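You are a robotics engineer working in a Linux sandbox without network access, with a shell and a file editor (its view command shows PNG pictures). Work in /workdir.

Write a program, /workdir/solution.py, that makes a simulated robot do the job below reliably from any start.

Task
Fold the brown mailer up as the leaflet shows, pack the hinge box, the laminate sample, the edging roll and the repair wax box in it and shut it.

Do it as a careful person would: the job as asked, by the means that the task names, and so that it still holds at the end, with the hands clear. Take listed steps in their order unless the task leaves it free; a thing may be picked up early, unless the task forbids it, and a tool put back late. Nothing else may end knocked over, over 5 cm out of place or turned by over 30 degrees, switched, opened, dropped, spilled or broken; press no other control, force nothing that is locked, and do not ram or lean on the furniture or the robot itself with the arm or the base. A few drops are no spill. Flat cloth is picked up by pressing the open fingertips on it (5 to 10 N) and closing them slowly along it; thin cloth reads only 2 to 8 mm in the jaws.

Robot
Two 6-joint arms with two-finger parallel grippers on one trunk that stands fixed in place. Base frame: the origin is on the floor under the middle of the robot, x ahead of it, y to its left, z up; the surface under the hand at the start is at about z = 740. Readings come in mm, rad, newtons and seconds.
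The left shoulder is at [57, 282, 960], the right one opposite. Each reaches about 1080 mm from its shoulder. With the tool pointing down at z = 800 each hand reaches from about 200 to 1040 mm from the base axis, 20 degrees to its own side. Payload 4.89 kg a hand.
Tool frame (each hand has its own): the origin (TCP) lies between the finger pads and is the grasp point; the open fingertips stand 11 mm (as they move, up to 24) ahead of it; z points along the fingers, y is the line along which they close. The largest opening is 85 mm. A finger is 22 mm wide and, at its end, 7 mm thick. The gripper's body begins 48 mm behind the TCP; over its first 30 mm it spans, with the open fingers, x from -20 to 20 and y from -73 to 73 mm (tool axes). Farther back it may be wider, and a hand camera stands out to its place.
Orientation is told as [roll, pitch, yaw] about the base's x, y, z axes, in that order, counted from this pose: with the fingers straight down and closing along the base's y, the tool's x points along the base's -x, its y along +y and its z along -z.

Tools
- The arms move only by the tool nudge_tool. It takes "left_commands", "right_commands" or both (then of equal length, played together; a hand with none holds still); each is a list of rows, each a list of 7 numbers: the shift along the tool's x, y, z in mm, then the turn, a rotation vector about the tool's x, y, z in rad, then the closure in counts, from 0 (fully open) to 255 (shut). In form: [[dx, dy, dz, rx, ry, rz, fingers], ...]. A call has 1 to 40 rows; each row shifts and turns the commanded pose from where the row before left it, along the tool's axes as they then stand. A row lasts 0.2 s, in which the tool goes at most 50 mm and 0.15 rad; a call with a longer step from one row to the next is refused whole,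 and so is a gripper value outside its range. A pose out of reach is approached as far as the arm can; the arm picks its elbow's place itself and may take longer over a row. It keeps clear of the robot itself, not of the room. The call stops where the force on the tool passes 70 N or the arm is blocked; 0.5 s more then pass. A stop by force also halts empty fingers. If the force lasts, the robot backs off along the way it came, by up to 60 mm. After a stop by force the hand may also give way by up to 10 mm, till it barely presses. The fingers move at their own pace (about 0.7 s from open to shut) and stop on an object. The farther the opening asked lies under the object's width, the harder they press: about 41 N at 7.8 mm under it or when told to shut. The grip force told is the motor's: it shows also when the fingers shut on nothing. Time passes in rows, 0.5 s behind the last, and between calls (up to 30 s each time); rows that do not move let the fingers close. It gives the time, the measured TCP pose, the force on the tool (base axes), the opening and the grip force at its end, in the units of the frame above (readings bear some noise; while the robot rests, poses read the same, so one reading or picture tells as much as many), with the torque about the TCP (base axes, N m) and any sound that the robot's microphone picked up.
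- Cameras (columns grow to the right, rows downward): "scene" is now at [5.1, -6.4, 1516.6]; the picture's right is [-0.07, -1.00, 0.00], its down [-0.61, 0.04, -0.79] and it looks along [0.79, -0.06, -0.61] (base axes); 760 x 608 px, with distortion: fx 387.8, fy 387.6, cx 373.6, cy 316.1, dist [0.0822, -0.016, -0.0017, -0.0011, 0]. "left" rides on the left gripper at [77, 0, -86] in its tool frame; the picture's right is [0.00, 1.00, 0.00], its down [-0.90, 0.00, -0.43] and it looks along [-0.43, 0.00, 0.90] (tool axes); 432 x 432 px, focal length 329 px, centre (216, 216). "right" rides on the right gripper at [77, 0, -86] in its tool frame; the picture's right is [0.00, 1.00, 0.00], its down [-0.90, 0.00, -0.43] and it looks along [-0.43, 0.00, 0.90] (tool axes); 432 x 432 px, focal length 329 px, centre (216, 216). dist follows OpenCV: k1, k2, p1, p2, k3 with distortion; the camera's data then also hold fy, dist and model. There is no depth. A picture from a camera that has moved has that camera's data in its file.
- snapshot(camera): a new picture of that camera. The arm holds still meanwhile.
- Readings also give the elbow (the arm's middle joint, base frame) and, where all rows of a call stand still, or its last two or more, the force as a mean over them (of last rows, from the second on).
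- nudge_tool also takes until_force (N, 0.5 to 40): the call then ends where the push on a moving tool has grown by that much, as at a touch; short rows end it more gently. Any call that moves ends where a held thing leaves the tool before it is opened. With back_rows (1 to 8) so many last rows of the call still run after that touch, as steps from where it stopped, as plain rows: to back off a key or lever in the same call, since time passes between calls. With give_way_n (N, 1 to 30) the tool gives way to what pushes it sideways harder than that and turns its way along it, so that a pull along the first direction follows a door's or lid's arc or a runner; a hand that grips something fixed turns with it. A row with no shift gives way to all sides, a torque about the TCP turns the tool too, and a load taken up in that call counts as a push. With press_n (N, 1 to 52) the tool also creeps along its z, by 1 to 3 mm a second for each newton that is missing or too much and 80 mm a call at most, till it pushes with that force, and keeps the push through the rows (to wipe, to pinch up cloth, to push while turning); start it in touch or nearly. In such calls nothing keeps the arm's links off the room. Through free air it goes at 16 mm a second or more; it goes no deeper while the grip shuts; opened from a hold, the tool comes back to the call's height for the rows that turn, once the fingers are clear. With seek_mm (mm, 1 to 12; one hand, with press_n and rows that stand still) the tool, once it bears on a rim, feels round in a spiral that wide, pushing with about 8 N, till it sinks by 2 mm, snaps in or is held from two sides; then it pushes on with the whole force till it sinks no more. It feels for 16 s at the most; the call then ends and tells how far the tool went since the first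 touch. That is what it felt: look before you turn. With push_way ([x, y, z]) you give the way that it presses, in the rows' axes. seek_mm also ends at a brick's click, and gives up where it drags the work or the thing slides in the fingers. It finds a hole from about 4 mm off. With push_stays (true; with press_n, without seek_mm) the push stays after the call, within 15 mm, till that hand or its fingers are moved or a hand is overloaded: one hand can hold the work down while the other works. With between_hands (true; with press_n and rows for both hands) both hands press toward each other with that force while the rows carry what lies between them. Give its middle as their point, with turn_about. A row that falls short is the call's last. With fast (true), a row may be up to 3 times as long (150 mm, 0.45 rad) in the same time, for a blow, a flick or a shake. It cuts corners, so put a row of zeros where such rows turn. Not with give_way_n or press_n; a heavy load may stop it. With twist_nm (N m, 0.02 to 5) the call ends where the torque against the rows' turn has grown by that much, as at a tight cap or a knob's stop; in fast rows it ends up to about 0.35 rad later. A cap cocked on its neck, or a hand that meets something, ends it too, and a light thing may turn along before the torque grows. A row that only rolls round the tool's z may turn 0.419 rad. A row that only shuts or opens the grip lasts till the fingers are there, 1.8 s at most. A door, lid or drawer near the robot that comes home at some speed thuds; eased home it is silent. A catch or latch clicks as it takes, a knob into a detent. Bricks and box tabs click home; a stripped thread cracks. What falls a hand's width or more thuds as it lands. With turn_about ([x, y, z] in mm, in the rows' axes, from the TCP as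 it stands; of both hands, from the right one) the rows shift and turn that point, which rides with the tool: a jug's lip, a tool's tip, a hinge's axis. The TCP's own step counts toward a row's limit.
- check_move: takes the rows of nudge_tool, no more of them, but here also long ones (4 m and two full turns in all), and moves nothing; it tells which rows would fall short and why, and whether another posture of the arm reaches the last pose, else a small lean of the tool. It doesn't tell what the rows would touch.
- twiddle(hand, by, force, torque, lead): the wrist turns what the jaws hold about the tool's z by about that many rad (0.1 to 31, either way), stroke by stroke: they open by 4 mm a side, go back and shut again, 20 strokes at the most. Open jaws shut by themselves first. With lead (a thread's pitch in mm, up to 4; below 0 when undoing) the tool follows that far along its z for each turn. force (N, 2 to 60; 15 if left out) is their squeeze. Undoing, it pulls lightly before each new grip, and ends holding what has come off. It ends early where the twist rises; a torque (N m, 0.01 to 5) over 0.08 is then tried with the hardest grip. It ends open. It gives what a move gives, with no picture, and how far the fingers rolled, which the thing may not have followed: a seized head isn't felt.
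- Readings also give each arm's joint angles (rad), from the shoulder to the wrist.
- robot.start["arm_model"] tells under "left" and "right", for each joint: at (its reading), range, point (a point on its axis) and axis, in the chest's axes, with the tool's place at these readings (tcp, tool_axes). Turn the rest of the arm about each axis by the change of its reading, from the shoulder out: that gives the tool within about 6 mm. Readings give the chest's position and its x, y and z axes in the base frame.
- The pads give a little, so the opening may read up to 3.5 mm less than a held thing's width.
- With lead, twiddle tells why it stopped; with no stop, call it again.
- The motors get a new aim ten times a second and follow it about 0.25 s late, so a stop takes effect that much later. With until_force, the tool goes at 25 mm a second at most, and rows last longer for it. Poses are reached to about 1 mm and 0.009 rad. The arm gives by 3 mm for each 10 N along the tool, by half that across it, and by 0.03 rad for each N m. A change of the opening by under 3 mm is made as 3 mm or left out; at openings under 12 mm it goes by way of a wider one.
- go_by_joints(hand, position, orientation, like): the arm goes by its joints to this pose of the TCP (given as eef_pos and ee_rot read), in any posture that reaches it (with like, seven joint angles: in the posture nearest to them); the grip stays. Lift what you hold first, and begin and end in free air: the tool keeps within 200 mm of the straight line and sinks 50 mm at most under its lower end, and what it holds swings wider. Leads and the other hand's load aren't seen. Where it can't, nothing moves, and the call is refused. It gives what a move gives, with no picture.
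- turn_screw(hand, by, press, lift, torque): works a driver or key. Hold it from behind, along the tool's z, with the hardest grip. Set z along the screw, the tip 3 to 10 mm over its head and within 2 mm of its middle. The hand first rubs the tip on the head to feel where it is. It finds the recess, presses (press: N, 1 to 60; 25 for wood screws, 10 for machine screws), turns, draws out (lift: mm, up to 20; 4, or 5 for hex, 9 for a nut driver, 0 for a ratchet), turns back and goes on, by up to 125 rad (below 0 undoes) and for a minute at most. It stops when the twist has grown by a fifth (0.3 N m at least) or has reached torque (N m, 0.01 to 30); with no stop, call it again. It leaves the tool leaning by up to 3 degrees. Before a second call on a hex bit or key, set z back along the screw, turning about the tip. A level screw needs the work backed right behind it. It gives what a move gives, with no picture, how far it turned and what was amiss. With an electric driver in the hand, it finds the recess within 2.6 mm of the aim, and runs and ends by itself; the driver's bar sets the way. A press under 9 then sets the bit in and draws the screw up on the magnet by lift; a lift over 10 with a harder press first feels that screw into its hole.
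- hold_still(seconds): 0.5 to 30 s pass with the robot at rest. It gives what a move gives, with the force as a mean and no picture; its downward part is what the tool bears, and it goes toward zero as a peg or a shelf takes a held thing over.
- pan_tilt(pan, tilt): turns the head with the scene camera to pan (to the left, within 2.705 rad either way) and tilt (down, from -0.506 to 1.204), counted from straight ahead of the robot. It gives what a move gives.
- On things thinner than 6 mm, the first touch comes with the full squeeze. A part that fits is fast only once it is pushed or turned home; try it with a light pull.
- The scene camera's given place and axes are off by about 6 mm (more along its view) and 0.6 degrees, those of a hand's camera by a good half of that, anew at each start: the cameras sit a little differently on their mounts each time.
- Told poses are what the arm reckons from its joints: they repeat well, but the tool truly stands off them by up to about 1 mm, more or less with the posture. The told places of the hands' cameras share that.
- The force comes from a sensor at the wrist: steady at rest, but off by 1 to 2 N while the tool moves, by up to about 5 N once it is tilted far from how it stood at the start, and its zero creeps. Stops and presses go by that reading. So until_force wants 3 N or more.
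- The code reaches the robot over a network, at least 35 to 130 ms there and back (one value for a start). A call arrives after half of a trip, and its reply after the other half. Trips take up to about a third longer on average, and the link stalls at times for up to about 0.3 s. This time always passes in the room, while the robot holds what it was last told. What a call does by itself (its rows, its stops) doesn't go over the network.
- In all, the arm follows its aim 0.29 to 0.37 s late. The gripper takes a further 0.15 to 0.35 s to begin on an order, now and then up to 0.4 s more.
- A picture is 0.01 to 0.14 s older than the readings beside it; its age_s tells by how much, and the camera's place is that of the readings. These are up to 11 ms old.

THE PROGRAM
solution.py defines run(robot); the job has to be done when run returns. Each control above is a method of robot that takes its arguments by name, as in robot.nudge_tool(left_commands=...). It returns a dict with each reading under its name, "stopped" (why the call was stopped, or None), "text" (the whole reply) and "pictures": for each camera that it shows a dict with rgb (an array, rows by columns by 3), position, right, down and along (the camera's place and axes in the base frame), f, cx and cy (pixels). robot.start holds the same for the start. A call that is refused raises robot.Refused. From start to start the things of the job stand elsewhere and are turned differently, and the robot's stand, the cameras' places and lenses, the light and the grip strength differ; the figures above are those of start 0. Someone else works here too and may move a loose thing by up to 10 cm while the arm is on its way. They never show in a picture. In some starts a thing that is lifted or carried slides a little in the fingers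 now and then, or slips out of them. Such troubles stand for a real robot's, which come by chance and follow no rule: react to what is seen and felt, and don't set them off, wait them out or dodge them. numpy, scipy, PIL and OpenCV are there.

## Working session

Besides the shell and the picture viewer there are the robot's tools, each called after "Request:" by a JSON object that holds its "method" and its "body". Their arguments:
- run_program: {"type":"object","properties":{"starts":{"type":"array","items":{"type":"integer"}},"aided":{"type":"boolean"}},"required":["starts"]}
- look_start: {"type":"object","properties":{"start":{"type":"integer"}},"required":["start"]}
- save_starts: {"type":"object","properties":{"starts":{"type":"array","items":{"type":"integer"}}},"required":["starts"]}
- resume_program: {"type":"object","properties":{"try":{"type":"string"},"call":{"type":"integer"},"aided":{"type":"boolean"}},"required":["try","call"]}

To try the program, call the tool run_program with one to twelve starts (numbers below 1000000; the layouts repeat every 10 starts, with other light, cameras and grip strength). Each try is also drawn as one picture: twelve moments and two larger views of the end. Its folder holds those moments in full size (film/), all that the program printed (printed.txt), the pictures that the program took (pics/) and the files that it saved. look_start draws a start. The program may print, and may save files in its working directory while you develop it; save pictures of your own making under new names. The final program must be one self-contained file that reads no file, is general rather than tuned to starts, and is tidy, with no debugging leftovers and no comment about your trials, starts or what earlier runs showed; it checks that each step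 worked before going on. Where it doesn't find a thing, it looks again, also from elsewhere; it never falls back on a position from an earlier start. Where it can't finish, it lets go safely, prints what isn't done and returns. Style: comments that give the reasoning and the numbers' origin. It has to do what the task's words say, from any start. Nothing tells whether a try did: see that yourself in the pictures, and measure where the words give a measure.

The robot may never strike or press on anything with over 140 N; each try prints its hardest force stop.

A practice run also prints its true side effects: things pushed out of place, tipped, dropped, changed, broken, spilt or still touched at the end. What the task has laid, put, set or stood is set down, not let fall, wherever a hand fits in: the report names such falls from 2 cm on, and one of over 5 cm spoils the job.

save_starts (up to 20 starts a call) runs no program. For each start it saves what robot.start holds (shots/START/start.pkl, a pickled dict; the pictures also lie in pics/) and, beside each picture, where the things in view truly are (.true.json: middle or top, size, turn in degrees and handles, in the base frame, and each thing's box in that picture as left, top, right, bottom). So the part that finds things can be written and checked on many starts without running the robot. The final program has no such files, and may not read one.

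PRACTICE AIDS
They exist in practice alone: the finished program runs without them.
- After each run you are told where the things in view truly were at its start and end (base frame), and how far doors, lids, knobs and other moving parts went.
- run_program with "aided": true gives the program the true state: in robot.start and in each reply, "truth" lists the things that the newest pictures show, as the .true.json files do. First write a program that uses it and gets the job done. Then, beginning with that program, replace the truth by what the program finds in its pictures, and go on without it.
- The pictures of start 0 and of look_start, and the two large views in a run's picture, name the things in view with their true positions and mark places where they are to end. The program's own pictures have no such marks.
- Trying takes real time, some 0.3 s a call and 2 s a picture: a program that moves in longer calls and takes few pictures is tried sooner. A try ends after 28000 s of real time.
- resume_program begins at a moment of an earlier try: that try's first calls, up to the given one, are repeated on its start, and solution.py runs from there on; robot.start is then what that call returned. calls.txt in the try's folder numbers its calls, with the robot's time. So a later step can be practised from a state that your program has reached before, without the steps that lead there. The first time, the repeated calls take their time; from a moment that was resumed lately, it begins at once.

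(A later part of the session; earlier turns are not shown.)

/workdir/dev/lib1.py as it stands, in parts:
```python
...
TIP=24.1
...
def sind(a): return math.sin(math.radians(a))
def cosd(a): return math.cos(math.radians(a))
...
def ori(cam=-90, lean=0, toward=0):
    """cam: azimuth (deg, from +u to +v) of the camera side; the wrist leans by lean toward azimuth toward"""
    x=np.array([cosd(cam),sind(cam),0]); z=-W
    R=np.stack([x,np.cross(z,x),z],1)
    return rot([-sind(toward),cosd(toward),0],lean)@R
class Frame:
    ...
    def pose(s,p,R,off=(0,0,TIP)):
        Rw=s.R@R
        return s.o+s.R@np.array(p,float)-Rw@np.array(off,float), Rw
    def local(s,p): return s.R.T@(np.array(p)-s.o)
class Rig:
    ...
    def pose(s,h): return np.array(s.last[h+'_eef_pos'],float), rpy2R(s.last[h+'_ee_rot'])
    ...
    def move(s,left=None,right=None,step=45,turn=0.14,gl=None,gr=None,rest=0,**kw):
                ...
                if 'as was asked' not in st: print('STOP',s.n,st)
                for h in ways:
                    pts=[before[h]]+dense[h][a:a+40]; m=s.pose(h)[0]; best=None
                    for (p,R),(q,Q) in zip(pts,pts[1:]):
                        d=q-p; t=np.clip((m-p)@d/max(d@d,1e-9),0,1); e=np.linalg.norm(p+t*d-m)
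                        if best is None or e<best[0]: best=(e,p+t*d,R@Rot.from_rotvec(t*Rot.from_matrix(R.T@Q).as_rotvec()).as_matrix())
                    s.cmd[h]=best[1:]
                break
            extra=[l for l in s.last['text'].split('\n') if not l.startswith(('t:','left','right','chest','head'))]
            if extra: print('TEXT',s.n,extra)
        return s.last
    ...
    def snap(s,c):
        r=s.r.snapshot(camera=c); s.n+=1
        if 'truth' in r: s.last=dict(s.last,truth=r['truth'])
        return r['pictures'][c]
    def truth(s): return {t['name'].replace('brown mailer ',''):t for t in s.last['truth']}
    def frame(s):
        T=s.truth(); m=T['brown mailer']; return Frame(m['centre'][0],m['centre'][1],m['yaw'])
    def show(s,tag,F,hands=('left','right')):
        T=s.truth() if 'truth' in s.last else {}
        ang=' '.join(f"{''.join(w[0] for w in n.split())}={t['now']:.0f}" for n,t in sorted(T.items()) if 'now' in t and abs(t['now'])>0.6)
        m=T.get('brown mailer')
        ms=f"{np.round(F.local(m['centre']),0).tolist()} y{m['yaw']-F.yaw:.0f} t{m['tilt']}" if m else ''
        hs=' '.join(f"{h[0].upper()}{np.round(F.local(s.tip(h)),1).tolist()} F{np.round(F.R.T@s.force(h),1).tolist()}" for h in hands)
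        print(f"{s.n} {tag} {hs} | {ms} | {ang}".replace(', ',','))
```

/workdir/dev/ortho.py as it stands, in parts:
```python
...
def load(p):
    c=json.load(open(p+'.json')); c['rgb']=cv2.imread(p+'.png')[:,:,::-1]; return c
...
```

View /tmp/a.png

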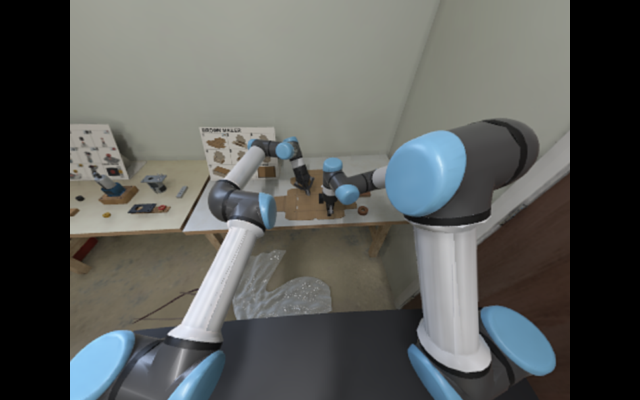

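```bash
cd /workdir; python3 - <<'EOF'
s=open('dev/lib1.py').read()
s=s.replace("""not l.startswith(('t:','left','right','chest','head'))]""","""not l.startswith(('t:','left_','right_','chest','head','left joints allow','right joints allow'))]""")
open('dev/lib1.py','w').write(s)
EOF
cat dev/lib1.py > solution.py; cat >> solution.py <<'EOF'
def run(robot):
    g=Rig(robot); F=g.frame(); F=Frame(734,-28,-90.65)
    P=F.pose
    g.move(left=P([-350,0,250],ori()),right=P([350,0,250],ori()),gl=255,gr=255)
    RL=ori(-90,40,120); RR=ori(-90)
    def row(h,t):
        p,R=g.cmd[h]; q,Q=t
        return [[float(x) for x in (*(R.T@(q-p)),*Rot.from_matrix(R.T@Q).as_rotvec())]+[255]]
    r=robot.check_move(left_commands=row('left',P([30,40,60],RL)),right_commands=row('right',P([40,-145,60],RR))); print(r['text']); print([k for k in r])
    r=robot.check_move(left_commands=row('left',P([30,40,60],RL))); print(r['text'])
    r=g.move(left=P([30,40,60],RL),right=P([40,-145,60],RR)); print(r['text'])
    g.show('',F)
EOF

```

```text
(no output)
```

Request:
{"method": "run_program", "body": {"starts": [5], "aided": true}}

```text
start 5: the program ran to its end; ended at 5 s after 4 calls; force stops 0; side effects: none; picture: runs/007_start5/film.png
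truly, at the start (base frame, mm): brown mailer middle [734.0, -28.0, 741.0], turned -91.0 degrees; hinge box middle [767.0, 327.0, 749.0], turned 34.0 degrees; brown mailer inside top [738.0, -28.0, 743.0], turned -91.0 degrees; laminate sample middle [781.0, -321.0, 749.0], turned -92.0 degrees; edging roll middle [647.0, -285.0, 749.0], turned 45.0 degrees; repair wax box middle [648.0, 302.0, 748.0], turned -20.0 degrees; brown mailer left front ear middle [641.0, 102.0, 741.0], turned to -0.0 degrees (shut 90.0, open 0.0); brown mailer left inner wall middle [736.0, 176.0, 741.0], turned to 0.0 degrees (shut 90.0, open 0.0); brown mailer right front ear middle [638.0, -156.0, 741.0], turned to -0.0 degrees (shut 90.0, open 0.0); brown mailer left wall top middle [736.0, 142.0, 741.0], turned to 0.0 degrees (shut 90.0, open 0.0); brown mailer left outer wall middle [735.0, 107.0, 741.0], turned to 0.0 degrees (shut 90.0, open 0.0); brown mailer right wall top middle [732.0, -198.0, 741.0], turned to 0.0 degrees (shut 90.0, open 0.0); brown mailer right outer wall middle [732.0, -163.0, 741.0], turned to 0.0 degrees (shut 90.0, open 0.0); brown mailer right inner wall middle [731.0, -232.0, 741.0], turned to 0.0 degrees (shut 90.0, open 0.0); brown mailer front wall middle [638.0, -27.0, 741.0], turned to 0.0 degrees (shut 90.0, open 0.0); brown mailer right back ear middle [826.0, -158.0, 741.0], turned to 0.0 degrees (shut 90.0, open 0.0)
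truly, at the end (base frame, mm): brown mailer middle [734.0, -28.0, 741.0], turned -91.0 degrees; hinge box middle [767.0, 327.0, 749.0], turned 34.0 degrees; brown mailer inside top [738.0, -28.0, 743.0], turned -91.0 degrees; laminate sample middle [781.0, -321.0, 749.0], turned -92.0 degrees; edging roll middle [647.0, -285.0, 749.0], turned 45.0 degrees; repair wax box middle [648.0, 302.0, 748.0], turned -20.0 degrees; brown mailer back wall middle [829.0, -29.0, 741.0], turned to -0.0 degrees (shut 90.0, open 0.0); brown mailer right front ear middle [638.0, -156.0, 741.0], turned to -0.0 degrees (shut 90.0, open 0.0); brown mailer front wall middle [638.0, -27.0, 741.0], turned to 0.0 degrees (shut 90.0, open 0.0); brown mailer left back ear middle [829.0, 99.0, 741.0], turned to 0.0 degrees (shut 90.0, open 0.0); brown mailer left outer wall middle [735.0, 107.0, 741.0], turned to 0.0 degrees (shut 90.0, open 0.0); brown mailer right outer wall middle [732.0, -163.0, 741.0], turned to 0.0 degrees (shut 90.0, open 0.0); brown mailer left wall top middle [736.0, 142.0, 741.0], turned to 0.0 degrees (shut 90.0, open 0.0); brown mailer lid middle [923.0, -30.0, 741.0], turned to -0.0 degrees (shut 90.0, open 0.0); brown mailer right wall top middle [732.0, -198.0, 741.0], turned to 0.0 degrees (shut 90.0, open 0.0); brown mailer left lid wing middle [926.0, 85.0, 741.0], turned to 0.0 degrees (shut 90.0, open 0.0)
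truly, parts that move: brown mailer left front ear turns from 90 (shut) to 0 (open) degrees: -0 at the start, -0 to -0 on the way, -0 at the end; brown mailer left inner wall turns from 90 (shut) to 0 (open) degrees: 0 at the start, 0 to 0 on the way, 0 at the end; brown mailer right front ear turns from 90 (shut) to 0 (open) degrees: -0 at the start, -0 to -0 on the way, -0 at the end; brown mailer left wall top turns from 90 (shut) to 0 (open) degrees: 0 at the start, 0 to 0 on the way, 0 at the end; brown mailer left outer wall turns from 90 (shut) to 0 (open) degrees: 0 at the start, 0 to 0 on the way, 0 at the end; brown mailer right wall top turns from 90 (shut) to 0 (open) degrees: 0 at the start, 0 to 0 on the way, 0 at the end; brown mailer right outer wall turns from 90 (shut) to 0 (open) degrees: 0 at the start, 0 to 0 on the way, 0 at the end; brown mailer right inner wall turns from 90 (shut) to 0 (open) degrees: 0 at the start, 0 to 0 on the way, 0 at the end
left hand would fall short: row 1 (row 1: joint 3 at its end (1 is at the shoulder); short by 60.0 mm and 0.087 rad; no clear posture reaches the last pose from here; it does with the tool turned by [0.052, -0.489, 0.175] rad about the base axes)
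['stopped', 'text', 'left hand would fall short', 'truth', 'pictures']
left hand would fall short: row 1 (row 1: joint 3 at its end (1 is at the shoulder); short by 60.0 mm and 0.087 rad; no clear posture reaches the last pose from here; it does with the tool turned by [0.052, -0.489, 0.175] rad about the base axes)
TEXT 2 ['left hand out of reach, approached as far as the arm can: row 9 (row 9: joint 3 at its end (1 is at the shoulder); short by 20.0 mm and 0.035 rad)']
t: 4.8
left_eef_pos: [779.1, 3.7, 846.9]
left_ee_rot: [-0.328, 0.503, -0.093]
left_wrist_force: [0.2, 2.1, 0.9]
left_wrist_torque: [-0.22, 0.01, 0.15]
left_finger_gap: 0.0
left_grip_force: 31.3
left_joint angles: [0.246, 1.391, 0.0, 0.037, 0.977, 1.171, 0.147]
left_elbow: [464.0, 310.8, 1036.0]
left hand out of reach, approached as far as the arm can: row 9 (row 9: joint 3 at its end (1 is at the shoulder); short by 20.0 mm and 0.035 rad)
right_eef_pos: [602.7, -97.0, 842.6]
right_ee_rot: [0.002, 0.0, -0.011]
right_wrist_force: [0.7, -0.4, -0.2]
right_wrist_torque: [0.05, 0.1, 0.0]
right_finger_gap: 0.0
right_grip_force: 29.5
right_joint angles: [0.323, 0.518, 0.0, 1.726, 2.244, 1.569, 0.333]
right_elbow: [257.2, -346.9, 1329.0]
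left joints allow a turn about the tool's z of: [3.142, -2.793]
right joints allow a turn about the tool's z of: [2.618, -3.316]
chest position: [-0.0, -0.0, 960.2]
chest axes: [[1.0, -0.0001, -0.0001], [0.0001, 1.0, 0.0], [0.0001, 0.0, 1.0]]
head pan, tilt: [-0.051, 0.833]
2  L[-25.4,33.1,86.9] F[-2.1,0.2,0.9] R[70.4,-130.5,78.5] F[0.4,0.7,-0.2] | [0.0,0.0,1.0] y-0 t0 |
```

```bash
cd /workdir; cat > dev/kin.py <<'EOF'
import pickle,numpy as np
from scipy.spatial.transform import Rotation as Rot
M=pickle.load(open('/workdir/shots/0/start.pkl','rb'))['arm_model']
IDX=[0,1,3,4,5,6]
def rod(a,t):
    K=np.array([[0,-a[2],a[1]],[a[2],0,-a[0]],[-a[1],a[0],0]]); return np.eye(3)+np.sin(t)*K+(1-np.cos(t))*K@K
class Arm:
    def __init__(s,h):
        m=M[h]; s.q0=np.array(m['at'])[IDX]; s.P=np.array(m['point'])[IDX]+[0,0,960]; s.A=np.array(m['axis'])[IDX]
        s.A/=np.linalg.norm(s.A,axis=1)[:,None]; s.rng=np.array(m['range'])[IDX]; s.tcp=np.array(m['tcp'])+[0,0,960]; s.R=np.array(m['tool_axes']).T
    def fk(s,q):
        R=np.eye(3); t=np.zeros(3); P=[];A=[]
        for i in range(6):
            p=R@s.P[i]+t; a=R@s.A[i]; P.append(p);A.append(a)
            Q=rod(a,q[i]-s.q0[i]); R=Q@R; t=Q@(t-p)+p
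        return R@s.tcp+t,R@s.R,np.array(P),np.array(A)
    def ik(s,p,R,q=None,it=60):
        q=s.q0.copy() if q is None else q.copy()
        for k in range(it):
            t,Q,P,A=s.fk(q)
            e=np.r_[(p-t)/300,Rot.from_matrix(R@Q.T).as_rotvec()]
            if np.abs(e).max()<1e-4: break
            J=np.vstack([np.cross(A,t-P).T/300,A.T])
            dq=J.T@np.linalg.solve(J@J.T+1e-4*np.eye(6),e)
            dq*=min(1,0.25/np.abs(dq).max()); q=np.clip(q+dq,s.rng[:,0],s.rng[:,1])
        return q,np.abs(e).max()<2e-3
    def margin(s,q): return np.minimum(q-s.rng[:,0],s.rng[:,1]-q)
ARMS={h:Arm(h) for h in ('left','right')}
EOF
python3 - <<'EOF'
import sys; sys.path.insert(0,'/workdir/dev')
from kin import *; from lib1 import *
a=ARMS['left']
print(a.fk(np.array([0.246, 1.391, 0.037, 0.977, 1.171, 0.147]))[0])
for x in (680,734):
  F=Frame(x,0,-90)
  print('x',x)
  for tip in [(0,0,0),(0,60,0),(0,190,0),(0,300,0)]:
    for lean in (0,20,40,60):
      s=''
      for toward in (90,135,180,225,270):
        q,ok=a.ik(*F.pose(tip,ori(-90,lean,toward)),it=100); s+=f" {toward}:{q[2]:.2f}{'' if ok else '!'}"
      print(tip,lean,s)
EOF
cat dev/lib1.py > solution.py; cat >> solution.py <<'EOF'
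def run(robot):
    g=Rig(robot); F=g.frame(); F=Frame(734,-28,-90.65)
    P=F.pose
    g.move(left=P([-350,0,250],ori()),right=P([350,0,250],ori()),gl=255,gr=255)
    g.snap('scene')
    RL=ori(-90,30,180); RR=ori(-90)
    g.move(left=P([30,30,60],RL),right=P([40,-145,60],RR))
    g.move(left=P([30,30,15],RL),right=P([40,-145,8],RR))
    g.move(right=P([40,-145,-5],RR),step=2,until_force=4)
    w0=F.local(g.tip('right'))[2]
    g.move(left=P([30,30,-10],RL),step=4); g.show('hold',F)
    for name,RR,off,gr in [('x',ori(-90),(-11,0,TIP),255),('y',ori(0),(0,7,TIP),255),('y lean',ori(0,6,-90),(0,7,TIP),255)]:
        R=F.R@RR
        off=np.array(off,float)
        if (RR@off)[1]<0: off[:2]*=-1
        low=14*sind(6) if 'lean' in name else 0
        g.move(right=P([40,-140,20],RR,off),gr=gr)
        g.move(right=P([40,-135,w0+0.2+low],RR,off),step=10)
        v0=F.local(g.truth()['front wall']['centre'])[1]-31.6+5
        g.move(right=P([40,v0,w0+0.2+low],RR,off),step=2); g.show(name,F,['right'])
        for th in [1,2,3,5,8,15]:
            g.move(right=P([40,v0+63.3*(1-cosd(th)),w0+0.2+low+63.3*sind(th)],RR,off),step=4); g.show(f'arc{th}',F,['right'])
        g.move(right=P([40,-140,20],RR,off),gr=gr); g.show('rel',F)
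        if g.truth()['front wall']['now']>4: break
EOF

```

```text
[779.35736421   4.08166133 847.56965602]
x 680
(0, 0, 0) 0  90:1.35 135:1.35 180:1.35 225:1.35 270:1.35
(0, 0, 0) 20  90:0.97 135:1.25 180:1.53 225:1.66 270:1.61
(0, 0, 0) 40  90:0.29 135:1.10 180:1.64 225:1.85 270:1.75
(0, 0, 0) 60  90:0.03! 135:0.86 180:1.68 225:1.88 270:1.74
(0, 60, 0) 0  90:1.13 135:1.13 180:1.13 225:1.13 270:1.13
(0, 60, 0) 20  90:0.64 135:1.00 180:1.33 225:1.48 270:1.44
(0, 60, 0) 40  90:0.03! 135:0.79 180:1.45 225:1.69 270:1.60
(0, 60, 0) 60  90:0.03! 135:0.39 180:1.48 225:1.72 270:1.60
(0, 190, 0) 0  90:0.36 135:0.36 180:0.36 225:0.36 270:0.36
(0, 190, 0) 20  90:0.03! 135:0.03! 180:0.72 225:0.99 270:0.95
(0, 190, 0) 40  90:0.03! 135:0.03! 180:0.89 225:1.25 270:1.19
(0, 190, 0) 60  90:0.03! 135:0.03! 180:0.94 225:1.31 270:1.21
(0, 300, 0) 0  90:2.13! 135:2.13! 180:2.13! 225:2.13! 270:2.13!
(0, 300, 0) 20  90:0.03! 135:0.03! 180:0.03! 225:0.03! 270:0.03!
(0, 300, 0) 40  90:0.03! 135:0.03! 180:0.03! 225:0.72 270:0.66
(0, 300, 0) 60  90:0.03! 135:0.03! 180:0.03! 225:0.82 270:0.73
x 734
(0, 0, 0) 0  90:1.16 135:1.16 180:1.16 225:1.16 270:1.16
(0, 0, 0) 20  90:0.68 135:1.03 180:1.35 225:1.50 270:1.45
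(0, 0, 0) 40  90:0.03! 135:0.83 180:1.47 225:1.70 270:1.61
(0, 0, 0) 60  90:0.03! 135:0.46 180:1.51 225:1.74 270:1.61
(0, 60, 0) 0  90:0.90 135:0.90 180:0.90 225:0.90 270:0.90
(0, 60, 0) 20  90:0.03! 135:0.71 180:1.11 225:1.30 270:1.26
(0, 60, 0) 40  90:0.03! 135:0.33 180:1.24 225:1.52 270:1.44
(0, 60, 0) 60  90:0.03! 135:0.03! 180:1.28 225:1.56 270:1.45
(0, 190, 0) 0  90:0.03! 135:0.03! 180:0.03! 225:0.03! 270:0.03!
(0, 190, 0) 20  90:0.03! 135:0.03! 180:0.13 225:0.69 270:0.65
(0, 190, 0) 40  90:0.03! 135:0.03! 180:0.52 225:1.03 270:0.96
(0, 190, 0) 60  90:0.03! 135:0.03! 180:0.60 225:1.10 270:1.01
(0, 300, 0) 0  90:2.01! 135:2.01! 180:2.01! 225:2.01! 270:2.01!
(0, 300, 0) 20  90:0.03! 135:0.03! 180:1.91! 225:0.03! 270:0.28!
(0, 300, 0) 40  90:0.03! 135:0.03! 180:0.21! 225:0.14 270:0.28!
(0, 300, 0) 60  90:0.03! 135:0.03! 180:0.03! 225:0.41 270:0.27
```

Request:
{"method": "run_program", "body": {"starts": [5], "aided": true}}

```text
start 5: the program ran to its end; ended at 48 s after 36 calls; force stops 0; side effects: spares mailer is still touched; picture: runs/008_start5/film.png
truly, at the start (base frame, mm): brown mailer middle [734.0, -28.0, 741.0], turned -91.0 degrees; hinge box middle [767.0, 327.0, 749.0], turned 34.0 degrees; brown mailer inside top [738.0, -28.0, 743.0], turned -91.0 degrees; laminate sample middle [781.0, -321.0, 749.0], turned -92.0 degrees; edging roll middle [647.0, -285.0, 749.0], turned 45.0 degrees; repair wax box middle [648.0, 302.0, 748.0], turned -20.0 degrees; brown mailer left front ear middle [641.0, 102.0, 741.0], turned to -0.0 degrees (shut 90.0, open 0.0); brown mailer left inner wall middle [736.0, 176.0, 741.0], turned to 0.0 degrees (shut 90.0, open 0.0); brown mailer right front ear middle [638.0, -156.0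, 741.0], turned to -0.0 degrees (shut 90.0, open 0.0); brown mailer left wall top middle [736.0, 142.0, 741.0], turned to 0.0 degrees (shut 90.0, open 0.0); brown mailer left outer wall middle [735.0, 107.0, 741.0], turned to 0.0 degrees (shut 90.0, open 0.0); brown mailer right wall top middle [732.0, -198.0, 741.0], turned to 0.0 degrees (shut 90.0, open 0.0); brown mailer right outer wall middle [732.0, -163.0, 741.0], turned to 0.0 degrees (shut 90.0, open 0.0); brown mailer right inner wall middle [731.0, -232.0, 741.0], turned to 0.0 degrees (shut 90.0, open 0.0); brown mailer front wall middle [638.0, -27.0, 741.0], turned to 0.0 degrees (shut 90.0, open 0.0); brown mailer right back ear middle [826.0, -158.0, 741.0], turned to 0.0 degrees (shut 90.0, open 0.0)
truly, at the end (base frame, mm): brown mailer middle [737.0, -28.0, 741.0], turned -90.0 degrees; hinge box middle [767.0, 327.0, 749.0], turned 34.0 degrees; brown mailer inside top [741.0, -28.0, 743.0], turned -90.0 degrees; edging roll middle [647.0, -285.0, 749.0], turned 45.0 degrees; repair wax box middle [648.0, 302.0, 748.0], turned -20.0 degrees; brown mailer back wall middle [833.0, -29.0, 742.0], turned to 0.0 degrees (shut 90.0, open 0.0); brown mailer front wall middle [642.0, -28.0, 741.0], turned to -0.0 degrees (shut 90.0, open 0.0); brown mailer right front ear middle [642.0, -156.0, 742.0], turned to 0.0 degrees (shut 90.0, open 0.0); brown mailer right outer wall middle [736.0, -163.0, 742.0], turned to 0.0 degrees (shut 90.0, open 0.0); brown mailer left outer wall middle [738.0, 107.0, 742.0], turned to 0.0 degrees (shut 90.0, open 0.0); brown mailer left back ear middle [832.0, 100.0, 742.0], turned to 0.0 degrees (shut 90.0, open 0.0); brown mailer lid middle [927.0, -29.0, 742.0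], turned to -0.0 degrees (shut 90.0, open 0.0); brown mailer left front ear middle [644.0, 101.0, 742.0], turned to 0.0 degrees (shut 90.0, open 0.0); brown mailer left wall top middle [738.0, 142.0, 742.0], turned to -0.0 degrees (shut 90.0, open 0.0); brown mailer left lid wing middle [928.0, 86.0, 742.0], turned to 0.0 degrees (shut 90.0, open 0.0); brown mailer left inner wall middle [738.0, 176.0, 742.0], turned to -0.0 degrees (shut 90.0, open 0.0)
truly, parts that move: brown mailer left front ear turns from 90 (shut) to 0 (open) degrees: -0 at the start, -0 to -0 on the way, 0 at the end; brown mailer left inner wall turns from 90 (shut) to 0 (open) degrees: 0 at the start, 0 to 0 on the way, -0 at the end; brown mailer right front ear turns from 90 (shut) to 0 (open) degrees: -0 at the start, -0 to -0 on the way, 0 at the end; brown mailer left wall top turns from 90 (shut) to 0 (open) degrees: 0 at the start, 0 to 0 on the way, -0 at the end; brown mailer left outer wall turns from 90 (shut) to 0 (open) degrees: 0 at the start, 0 to 0 on the way, 0 at the end; brown mailer right wall top turns from 90 (shut) to 0 (open) degrees: 0 at the start, 0 to 0 on the way, -0 at the end; brown mailer right outer wall turns from 90 (shut) to 0 (open) degrees: 0 at the start, 0 to 0 on the way, 0 at the end; brown mailer right inner wall turns from 90 (shut) to 0 (open) degrees: 0 at the start, 0 to 0 on the way, 0 at the end
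6 hold L[30.1,30.5,3.6] F[-3.7,-6.7,26.5] R[39.6,-145.1,0.4] F[-0.3,0.1,0.4] | [0.0,0.0,1.0] y-0 t0 | 
9 x R[40.3,-135.9,0.1] F[0.6,-7.5,3.4] | [-0.0,2.0,1.0] y1 t0 | 
10 arc1 R[40.4,-135.9,0.1] F[-0.2,-6.6,0.8] | [-0.0,2.0,1.0] y1 t0 | 
11 arc2 R[40.3,-135.9,0.6] F[-0.5,-6.8,-0.6] | [-0.0,2.0,1.0] y1 t0 | 
12 arc3 R[40.2,-135.7,2.1] F[2.3,-7.1,-0.9] | [-0.0,2.0,1.0] y1 t0 | fw=2
13 arc5 R[40.1,-135.6,3.9] F[-0.3,-6.0,-1.5] | [-0.0,2.0,1.0] y1 t0 | fw=4
14 arc8 R[40.2,-132.9,8.5] F[-0.3,0.1,-0.2] | [-0.0,2.0,1.0] y1 t0 | fw=1
15 arc15 R[39.7,-131.1,16.8] F[-0.4,-0.3,-0.5] | [-0.0,2.0,1.0] y1 t0 | fw=1
16 rel L[29.1,32.2,3.6] F[-4.1,-0.5,25.1] R[39.5,-150.7,19.6] F[-0.3,-0.0,-0.3] | [-0.0,2.0,1.0] y1 t0 | fw=1
19 y R[39.9,-129.6,0.2] F[0.4,-9.8,1.5] | [-0.0,2.0,1.0] y1 t0 | fw=1
20 arc1 R[39.9,-129.0,0.3] F[-0.0,-8.8,-0.6] | [-0.0,3.0,1.0] y1 t0 | fw=1
21 arc2 R[40.0,-129.0,0.5] F[0.1,-8.3,-1.0] | [-0.0,3.0,1.0] y1 t0 | fw=1
22 arc3 R[40.2,-128.7,1.8] F[0.1,-8.0,-1.0] | [-0.0,3.0,1.0] y1 t0 | fw=2
23 arc5 R[40.1,-128.7,3.9] F[-0.0,-7.7,-0.9] | [-0.0,3.0,1.0] y1 t0 | fw=4
24 arc8 R[40.0,-128.6,6.8] F[-0.0,-6.3,-2.0] | [-0.0,3.0,1.0] y1 t0 | fw=7
25 arc15 R[40.0,-127.0,14.4] F[-0.4,-7.2,-2.7] | [-0.0,3.0,1.0] y1 t0 | fw=13
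26 rel L[28.9,33.1,3.6] F[-4.1,1.3,24.6] R[39.4,-146.6,19.9] F[-0.1,0.5,0.0] | [-0.0,3.0,1.0] y1 t0 | 
29 y lean R[39.4,-125.3,2.6] F[0.3,-2.5,4.3] | [-0.0,3.0,1.0] y1 t0 | 
30 arc1 R[39.8,-125.4,2.6] F[-1.1,0.3,1.9] | [-0.0,3.0,1.0] y1 t0 | 
31 arc2 R[40.0,-124.9,2.8] F[-0.3,0.1,0.3] | [-0.0,3.0,1.0] y1 t0 | 
32 arc3 R[40.3,-125.4,4.2] F[-0.3,-0.1,-0.2] | [-0.0,3.0,1.0] y1 t0 | 
33 arc5 R[40.1,-125.2,6.2] F[0.1,0.1,0.0] | [-0.0,3.0,1.0] y1 t0 | 
34 arc8 R[40.0,-124.7,9.8] F[-0.0,0.3,-0.1] | [-0.0,3.0,1.0] y1 t0 | 
35 arc15 R[39.7,-123.3,17.6] F[-0.1,0.1,0.1] | [-0.0,3.0,1.0] y1 t0 | 
36 rel L[29.0,33.2,3.6] F[-4.1,1.7,24.9] R[40.4,-146.4,18.8] F[-0.4,0.6,0.1] | [-0.0,3.0,1.0] y1 t0 |
```

```bash
cd /workdir; cat dev/lib1.py > solution.py; cat >> solution.py <<'EOF'
def run(robot):
    g=Rig(robot); F=g.frame(); F=Frame(734,-28,-90.65)
    P=F.pose
    g.move(left=P([-350,0,250],ori()),right=P([350,0,250],ori()),gl=255,gr=255)
    g.snap('scene')
    RL=ori(-90,40,180); RR=ori(0)
    off=np.array([0,7,TIP]); 
    if (RR@off)[1]<0: off[:2]*=-1
    g.move(left=P([20,40,60],RL),right=P([40,-145,60],RR))
    g.move(left=P([20,40,15],RL),right=P([40,-145,8],RR))
    g.move(right=P([40,-145,-5],RR),step=2,until_force=4)
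    w0=F.local(g.tip('right'))[2]
    g.move(left=P([20,40,-10],RL),step=4); g.show('hold',F)
    g.move(right=P([40,-135,w0+0.2],RR,off),step=10)
    v0=-127.3+6
    g.move(right=P([40,v0,w0+0.2],RR,off),step=2); g.show('y',F,['right'])
    for th in [5,10,20,30,40,50,60]:
        g.move(right=[P([40,v0+63.3*(1-cosd(t)),w0+0.2+63.3*sind(t)],RR,off) for t in (th-2.5,th)],step=4); g.show(f'arc{th}',F,['right'])
    g.move(right=P([40,-140,50],RR,off),step=5); g.show('rel',F,['right'])
    RR=ori(-90); off=(-11,0,TIP)
    g.move(right=P([40,-150,50],RR,off)); g.show('rel',F,['right'])
    g.move(right=P([40,-140,5],RR,off)); g.show('rel',F,['right'])
    for v in (-115,-100,-85):
        g.move(right=P([40,v,5],RR,off),step=5); g.show('push',F,['right'])
    g.move(right=P([40,-80,45],RR,off),step=5); g.show('push',F,['right'])
    for th in (90,105,120,135,150):
        g.move(right=P([40,-64-50*cosd(th)-1.5*sind(th),1.5+50*sind(th)-1.5*cosd(th)],RR,off),step=5); g.show(f'push{th}',F,['right'])
        g.move(right=P([40,-115,50],RR,off),step=10); g.show('rel',F,['right'])
    g.last=robot.hold_still(seconds=10); g.show('wait',F)
    g.snap('scene')
EOF

```

```text
(no output)
```

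Request:
{"method": "run_program", "body": {"starts": [5], "aided": true}}

```text
start 5: the program ran to its end; ended at 78 s after 34 calls; force stops 0; side effects: spares mailer is still touched; picture: runs/009_start5/film.png
truly, at the start (base frame, mm): brown mailer middle [734.0, -28.0, 741.0], turned -91.0 degrees; hinge box middle [767.0, 327.0, 749.0], turned 34.0 degrees; brown mailer inside top [738.0, -28.0, 743.0], turned -91.0 degrees; laminate sample middle [781.0, -321.0, 749.0], turned -92.0 degrees; edging roll middle [647.0, -285.0, 749.0], turned 45.0 degrees; repair wax box middle [648.0, 302.0, 748.0], turned -20.0 degrees; brown mailer left front ear middle [641.0, 102.0, 741.0], turned to -0.0 degrees (shut 90.0, open 0.0); brown mailer left inner wall middle [736.0, 176.0, 741.0], turned to 0.0 degrees (shut 90.0, open 0.0); brown mailer right front ear middle [638.0, -156.0, 741.0], turned to -0.0 degrees (shut 90.0, open 0.0); brown mailer left wall top middle [736.0, 142.0, 741.0], turned to 0.0 degrees (shut 90.0, open 0.0); brown mailer left outer wall middle [735.0, 107.0, 741.0], turned to 0.0 degrees (shut 90.0, open 0.0); brown mailer right wall top middle [732.0, -198.0, 741.0], turned to 0.0 degrees (shut 90.0, open 0.0); brown mailer right outer wall middle [732.0, -163.0, 741.0], turned to 0.0 degrees (shut 90.0, open 0.0); brown mailer right inner wall middle [731.0, -232.0, 741.0], turned to 0.0 degrees (shut 90.0, open 0.0); brown mailer front wall middle [638.0, -27.0, 741.0], turned to 0.0 degrees (shut 90.0, open 0.0); brown mailer right back ear middle [826.0, -158.0, 741.0], turned to 0.0 degrees (shut 90.0, open 0.0)
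truly, at the end (base frame, mm): brown mailer middle [736.0, -28.0, 741.0], turned -90.0 degrees; hinge box middle [767.0, 327.0, 749.0], turned 34.0 degrees; brown mailer inside top [740.0, -28.0, 743.0], turned -90.0 degrees; laminate sample middle [781.0, -321.0, 749.0], turned -92.0 degrees; edging roll middle [647.0, -285.0, 749.0], turned 45.0 degrees; repair wax box middle [648.0, 302.0, 748.0], turned -20.0 degrees; brown mailer back wall middle [832.0, -29.0, 741.0], turned to 0.0 degrees (shut 90.0, open 0.0); brown mailer front wall middle [641.0, -27.0, 742.0], turned to 0.0 degrees (shut 90.0, open 0.0); brown mailer right front ear middle [641.0, -156.0, 742.0], turned to -0.0 degrees (shut 90.0, open 0.0); brown mailer right outer wall middle [735.0, -163.0, 742.0], turned to 0.0 degrees (shut 90.0, open 0.0); brown mailer left back ear middle [831.0, 100.0, 742.0], turned to 0.0 degrees (shut 90.0, open 0.0); brown mailer left outer wall middle [737.0, 107.0, 742.0], turned to 0.0 degrees (shut 90.0, open 0.0); brown mailer lid middle [926.0, -30.0, 741.0], turned to -0.0 degrees (shut 90.0, open 0.0); brown mailer right wall top middle [735.0, -198.0, 742.0], turned to -0.0 degrees (shut 90.0, open 0.0); brown mailer left wall top middle [737.0, 142.0, 742.0], turned to -0.0 degrees (shut 90.0, open 0.0); brown mailer left front ear middle [643.0, 101.0, 742.0], turned to 0.0 degrees (shut 90.0, open 0.0)
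truly, parts that move: brown mailer left front ear turns from 90 (shut) to 0 (open) degrees: -0 at the start, -0 to -0 on the way, 0 at the end; brown mailer left inner wall turns from 90 (shut) to 0 (open) degrees: 0 at the start, 0 to 0 on the way, 0 at the end; brown mailer right front ear turns from 90 (shut) to 0 (open) degrees: -0 at the start, -0 to -0 on the way, -0 at the end; brown mailer left wall top turns from 90 (shut) to 0 (open) degrees: 0 at the start, 0 to 0 on the way, -0 at the end; brown mailer left outer wall turns from 90 (shut) to 0 (open) degrees: 0 at the start, 0 to 0 on the way, 0 at the end; brown mailer right wall top turns from 90 (shut) to 0 (open) degrees: 0 at the start, 0 to 0 on the way, -0 at the end; brown mailer right outer wall turns from 90 (shut) to 0 (open) degrees: 0 at the start, 0 to 0 on the way, 0 at the end; brown mailer right inner wall turns from 90 (shut) to 0 (open) degrees: 0 at the start, 0 to 0 on the way, -0 at the end
6 hold L[19.9,39.8,5.4] F[-4.2,-6.4,27.7] R[39.8,-145.5,0.4] F[0.1,0.0,0.3] | [0.0,0.0,1.0] y-0 t0 | 
8 y R[40.2,-130.6,0.5] F[0.4,-6.4,0.1] | [-0.0,2.0,1.0] y1 t0 | 
9 arc5 R[40.4,-130.0,4.7] F[-0.1,-6.0,-1.5] | [-0.0,2.0,1.0] y1 t0 | fw=4
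10 arc10 R[40.4,-129.4,10.0] F[-0.2,-5.3,-2.8] | [-0.0,2.0,1.0] y1 t0 | fw=9
11 arc20 R[40.3,-124.5,22.4] F[-0.4,-0.1,-0.1] | [-0.0,2.0,1.0] y1 t0 | 
12 arc30 R[40.1,-120.1,32.1] F[-0.3,-0.2,-0.5] | [-0.0,2.0,1.0] y1 t0 | 
13 arc40 R[40.5,-113.9,41.1] F[0.2,-0.3,-0.3] | [-0.0,2.0,1.0] y1 t0 | 
14 arc50 R[40.5,-106.3,48.8] F[-0.5,-0.4,-0.4] | [-0.0,2.0,1.0] y1 t0 | 
15 arc60 R[40.5,-97.5,55.4] F[0.1,-0.3,-0.2] | [-0.0,2.0,1.0] y1 t0 | 
16 rel R[39.4,-147.7,50.7] F[0.1,0.6,0.0] | [-0.0,2.0,1.0] y1 t0 | 
17 rel R[40.1,-161.4,51.1] F[0.1,0.2,0.1] | [-0.0,2.0,1.0] y1 t0 | 
18 rel R[39.8,-151.3,6.4] F[-0.1,-0.4,0.0] | [-0.0,2.0,1.0] y1 t0 | 
19 push R[40.4,-125.9,6.1] F[-0.3,-0.1,0.1] | [-0.0,2.0,1.0] y1 t0 | 
20 push R[39.9,-112.0,5.6] F[0.1,-0.3,0.0] | [-0.0,2.0,1.0] y1 t0 | 
21 push R[40.0,-96.8,5.7] F[-0.2,-0.5,-0.1] | [-0.0,2.0,1.0] y1 t0 | 
22 push R[40.1,-91.1,45.5] F[0.0,-0.2,-0.4] | [-0.0,2.0,1.0] y1 t0 | 
23 push90 R[40.5,-76.2,51.7] F[0.1,-0.4,-0.3] | [-0.0,2.0,1.0] y1 t0 | 
24 rel R[40.3,-126.3,50.3] F[-0.5,0.2,-0.2] | [-0.0,2.0,1.0] y1 t0 | 
25 push105 R[40.3,-63.8,50.7] F[0.0,-0.2,-0.2] | [-0.0,2.0,1.0] y1 t0 | 
26 rel R[39.8,-126.0,50.1] F[0.3,-0.1,0.0] | [-0.0,2.0,1.0] y1 t0 | 
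27 push120 R[39.9,-50.8,46.1] F[-0.3,-0.2,0.0] | [-0.0,2.0,1.0] y1 t0 | 
28 rel R[39.7,-125.0,51.0] F[0.1,0.0,0.3] | [-0.0,2.0,1.0] y1 t0 | 
29 push135 R[39.6,-40.6,38.1] F[-0.2,-0.5,-0.1] | [-0.0,2.0,1.0] y1 t0 | 
30 rel R[40.3,-126.0,49.7] F[-0.5,0.7,-0.2] | [-0.0,2.0,1.0] y1 t0 | 
31 push150 R[40.1,-32.4,28.1] F[0.1,-0.2,-0.3] | [-0.0,2.0,1.0] y1 t0 | 
32 rel R[39.7,-126.3,50.0] F[-0.2,0.1,0.0] | [-0.0,2.0,1.0] y1 t0 | 
32 wait L[19.2,42.0,5.4] F[-3.6,-0.1,26.9] R[39.6,-126.2,50.0] F[0.3,0.3,0.1] | [-0.0,2.0,1.0] y1 t0 |
```

```bash
cd /workdir; python3 - <<'EOF'
s=open('solution.py').read()
s=s.replace("g.move(left=P([20,40,-10],RL),step=4); g.show('hold',F)","g.move(left=[P([20,40,5],RL),P([20,34,-14],RL)],step=4); g.show('hold',F)")
s=s.replace("v0=-127.3+6","v0=-127.3+8; L=63.3-8")
s=s.replace("P([40,v0+63.3*(1-cosd(t)),w0+0.2+63.3*sind(t)],RR,off)","P([40,v0+L*(1-cosd(t)),w0+0.2+L*sind(t)],RR,off)")
open('solution.py','w').write(s)
EOF

```

```text
(no output)
```

Request:
{"method": "run_program", "body": {"starts": [5], "aided": true}}

```text
start 5: the program ran to its end; ended at 78 s after 34 calls; force stops 0; side effects: spares mailer is still touched; picture: runs/010_start5/film.png
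truly, at the start (base frame, mm): brown mailer middle [734.0, -28.0, 741.0], turned -91.0 degrees; hinge box middle [767.0, 327.0, 749.0], turned 34.0 degrees; brown mailer inside top [738.0, -28.0, 743.0], turned -91.0 degrees; laminate sample middle [781.0, -321.0, 749.0], turned -92.0 degrees; edging roll middle [647.0, -285.0, 749.0], turned 45.0 degrees; repair wax box middle [648.0, 302.0, 748.0], turned -20.0 degrees; brown mailer left front ear middle [641.0, 102.0, 741.0], turned to -0.0 degrees (shut 90.0, open 0.0); brown mailer left inner wall middle [736.0, 176.0, 741.0], turned to 0.0 degrees (shut 90.0, open 0.0); brown mailer right front ear middle [638.0, -156.0, 741.0], turned to -0.0 degrees (shut 90.0, open 0.0); brown mailer left wall top middle [736.0, 142.0, 741.0], turned to 0.0 degrees (shut 90.0, open 0.0); brown mailer left outer wall middle [735.0, 107.0, 741.0], turned to 0.0 degrees (shut 90.0, open 0.0); brown mailer right wall top middle [732.0, -198.0, 741.0], turned to 0.0 degrees (shut 90.0, open 0.0); brown mailer right outer wall middle [732.0, -163.0, 741.0], turned to 0.0 degrees (shut 90.0, open 0.0); brown mailer right inner wall middle [731.0, -232.0, 741.0], turned to 0.0 degrees (shut 90.0, open 0.0); brown mailer front wall middle [638.0, -27.0, 741.0], turned to 0.0 degrees (shut 90.0, open 0.0); brown mailer right back ear middle [826.0, -158.0, 741.0], turned to 0.0 degrees (shut 90.0, open 0.0)
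truly, at the end (base frame, mm): brown mailer middle [735.0, -28.0, 741.0], turned -90.0 degrees; hinge box middle [767.0, 327.0, 749.0], turned 34.0 degrees; brown mailer inside top [739.0, -28.0, 743.0], turned -90.0 degrees; laminate sample middle [781.0, -321.0, 749.0], turned -92.0 degrees; edging roll middle [647.0, -285.0, 749.0], turned 45.0 degrees; repair wax box middle [648.0, 302.0, 748.0], turned -20.0 degrees; brown mailer back wall middle [830.0, -28.0, 742.0], turned to 0.0 degrees (shut 90.0, open 0.0); brown mailer front wall middle [647.0, -27.0, 762.0], turned to 39.8 degrees (shut 90.0, open 0.0); brown mailer right front ear middle [647.0, -156.0, 761.0], turned to -0.0 degrees (shut 90.0, open 0.0); brown mailer right outer wall middle [734.0, -163.0, 742.0], turned to 0.1 degrees (shut 90.0, open 0.0); brown mailer left back ear middle [829.0, 100.0, 742.0], turned to 0.1 degrees (shut 90.0, open 0.0); brown mailer left outer wall middle [735.0, 107.0, 742.0], turned to 0.2 degrees (shut 90.0, open 0.0); brown mailer lid middle [924.0, -29.0, 742.0], turned to -0.0 degrees (shut 90.0, open 0.0); brown mailer right wall top middle [734.0, -198.0, 742.0], turned to -0.0 degrees (shut 90.0, open 0.0); brown mailer left wall top middle [735.0, 142.0, 742.0], turned to 0.0 degrees (shut 90.0, open 0.0); brown mailer left front ear middle [648.0, 101.0, 761.0], turned to 0.0 degrees (shut 90.0, open 0.0)
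truly, parts that move: brown mailer left front ear turns from 90 (shut) to 0 (open) degrees: -0 at the start, -0 to -0 on the way, 0 at the end; brown mailer left inner wall turns from 90 (shut) to 0 (open) degrees: 0 at the start, 0 to 0 on the way, 0 at the end; brown mailer right front ear turns from 90 (shut) to 0 (open) degrees: -0 at the start, -0 to -0 on the way, -0 at the end; brown mailer left wall top turns from 90 (shut) to 0 (open) degrees: 0 at the start, 0 to 0 on the way, 0 at the end; brown mailer left outer wall turns from 90 (shut) to 0 (open) degrees: 0 at the start, 0 to 0.2 on the way, 0.2 at the end; brown mailer right wall top turns from 90 (shut) to 0 (open) degrees: 0 at the start, 0 to 0 on the way, -0 at the end; brown mailer right outer wall turns from 90 (shut) to 0 (open) degrees: 0 at the start, 0 to 0.1 on the way, 0.1 at the end; brown mailer right inner wall turns from 90 (shut) to 0 (open) degrees: 0 at the start, 0 to 0 on the way, -0 at the end
6 hold L[19.6,39.7,5.4] F[-2.4,10.6,32.2] R[39.7,-145.3,0.4] F[0.0,-0.2,0.5] | [0.0,0.0,1.0] y-0 t0 | 
8 y R[40.1,-131.6,0.4] F[0.6,-15.3,2.3] | [0.0,0.0,1.0] y-0 t0 | 
9 arc5 R[40.2,-131.4,3.3] F[-0.2,-14.6,-0.5] | [0.0,0.0,1.0] y-0 t0 | fw=3
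10 arc10 R[40.1,-131.1,8.4] F[-0.4,-13.9,-0.9] | [0.0,0.0,1.0] y-0 t0 | fw=7
11 arc20 R[40.0,-129.0,17.5] F[-0.9,-14.7,-1.0] | [0.0,0.0,1.0] y-0 t0 | fw=16
12 arc30 R[40.1,-124.7,27.4] F[0.6,-15.7,2.7] | [0.0,0.0,1.0] y-0 t0 | fw=26
13 arc40 R[40.2,-118.8,37.1] F[0.9,-15.2,5.3] | [0.0,0.0,1.0] y-0 t0 | fw=36
14 arc50 R[40.2,-110.7,45.6] F[1.6,-14.6,9.1] | [0.0,0.0,1.0] y-0 t0 | fw=47
15 arc60 R[40.1,-102.0,52.6] F[2.2,-12.2,11.2] | [0.0,0.0,1.0] y-0 t0 | fw=58
16 rel R[39.6,-146.6,50.2] F[-0.0,0.3,0.2] | [0.0,0.0,1.0] y-0 t0 | fw=26
17 rel R[39.9,-160.7,50.2] F[-0.4,0.4,-0.2] | [0.0,0.0,1.0] y-0 t0 | fw=26
18 rel R[39.8,-150.6,5.6] F[-0.0,0.2,0.3] | [0.0,0.0,1.0] y-0 t0 | fw=26
19 push R[39.6,-130.6,7.6] F[2.0,-18.3,7.9] | [0.0,-1.0,1.0] y-0 t0 | fw=29
20 push R[39.8,-113.7,11.6] F[2.8,-16.8,15.3] | [-0.0,1.0,1.0] y1 t0 | fw=51
21 push R[39.9,-96.7,20.9] F[5.7,-18.1,34.7] | [-0.0,1.0,1.0] y1 t0 | fw=68
22 push R[39.6,-90.6,44.2] F[-0.2,-2.8,-1.7] | [-0.0,1.0,1.0] y1 t0 | fw=76
23 push90 R[39.7,-76.6,50.6] F[-0.4,-2.8,-1.4] | [-0.0,1.0,1.0] y1 t0 | fw=88
24 rel R[40.0,-125.0,50.0] F[-0.0,0.5,-0.3] | [-0.0,1.0,1.0] y1 t0 | fw=43
25 push105 R[40.5,-62.2,49.5] F[0.1,-0.2,0.1] | [-0.0,1.0,1.0] y1 t0 | fw=43
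26 rel R[39.8,-124.1,49.7] F[-0.3,0.4,0.1] | [-0.0,1.0,1.0] y1 t0 | fw=43
27 push120 R[39.8,-49.6,44.7] F[0.2,-0.5,-0.1] | [-0.0,1.0,1.0] y1 t0 | fw=43
28 rel R[40.1,-123.8,49.6] F[-0.0,0.1,-0.3] | [-0.0,1.0,1.0] y1 t0 | fw=43
29 push135 R[40.0,-38.9,37.4] F[-0.3,-0.6,-0.2] | [-0.0,1.0,1.0] y1 t0 | fw=43
30 rel R[39.7,-124.9,48.7] F[-0.2,-0.1,-0.3] | [-0.0,1.0,1.0] y1 t0 | fw=42
31 push150 R[39.7,-30.7,27.0] F[-0.2,-0.5,0.2] | [-0.0,1.0,1.0] y1 t0 | fw=40
32 rel R[40.5,-124.5,48.9] F[0.1,0.3,-0.1] | [-0.0,1.0,1.0] y1 t0 | fw=40
32 wait L[19.0,39.0,5.6] F[-3.2,7.6,34.7] R[40.5,-124.5,48.8] F[-0.1,0.2,0.0] | [-0.0,1.0,1.0] y1 t0 | fw=40
```

```bash
cd /workdir; cat dev/lib1.py > solution.py; cat >> solution.py <<'EOF'
def run(robot):
    g=Rig(robot); F=Frame(734,-28,-90.65)
    P=F.pose
    RR=ori(-90); off=(-11,0,TIP)
    def C(th,r): return P([40,-64-r*cosd(th)-1.5*sind(th),1.5+r*sind(th)-1.5*cosd(th)],RR,off)
    def E(th,d=20): return P([40,-64-63.3*cosd(th)-1.5*sind(th),max(3,1.5+63.3*sind(th)-d)],RR,off)
    g.move(right=P([40,-135,10],RR,off)); g.show('rel',F,['right'])
    for th in (60,90,105,120,135,150,165,175,180):
        g.move(right=[E(t) for t in range(30,min(th,90)+1,10)]+[C(t,45) for t in range(95,th+1,5)],step=15); g.show(f'push{th}',F,['right'])
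        g.move(right=[C(t,45) for t in range(th,90,-10)]+[P([40,-125,30],RR,off)],step=15); g.show('rel',F,['right'])
        g.move(right=P([40,-135,10],RR,off))
    g.last=robot.hold_still(seconds=20); g.show('wait',F)
    g.snap('scene')
EOF

```

```text
(no output)
```

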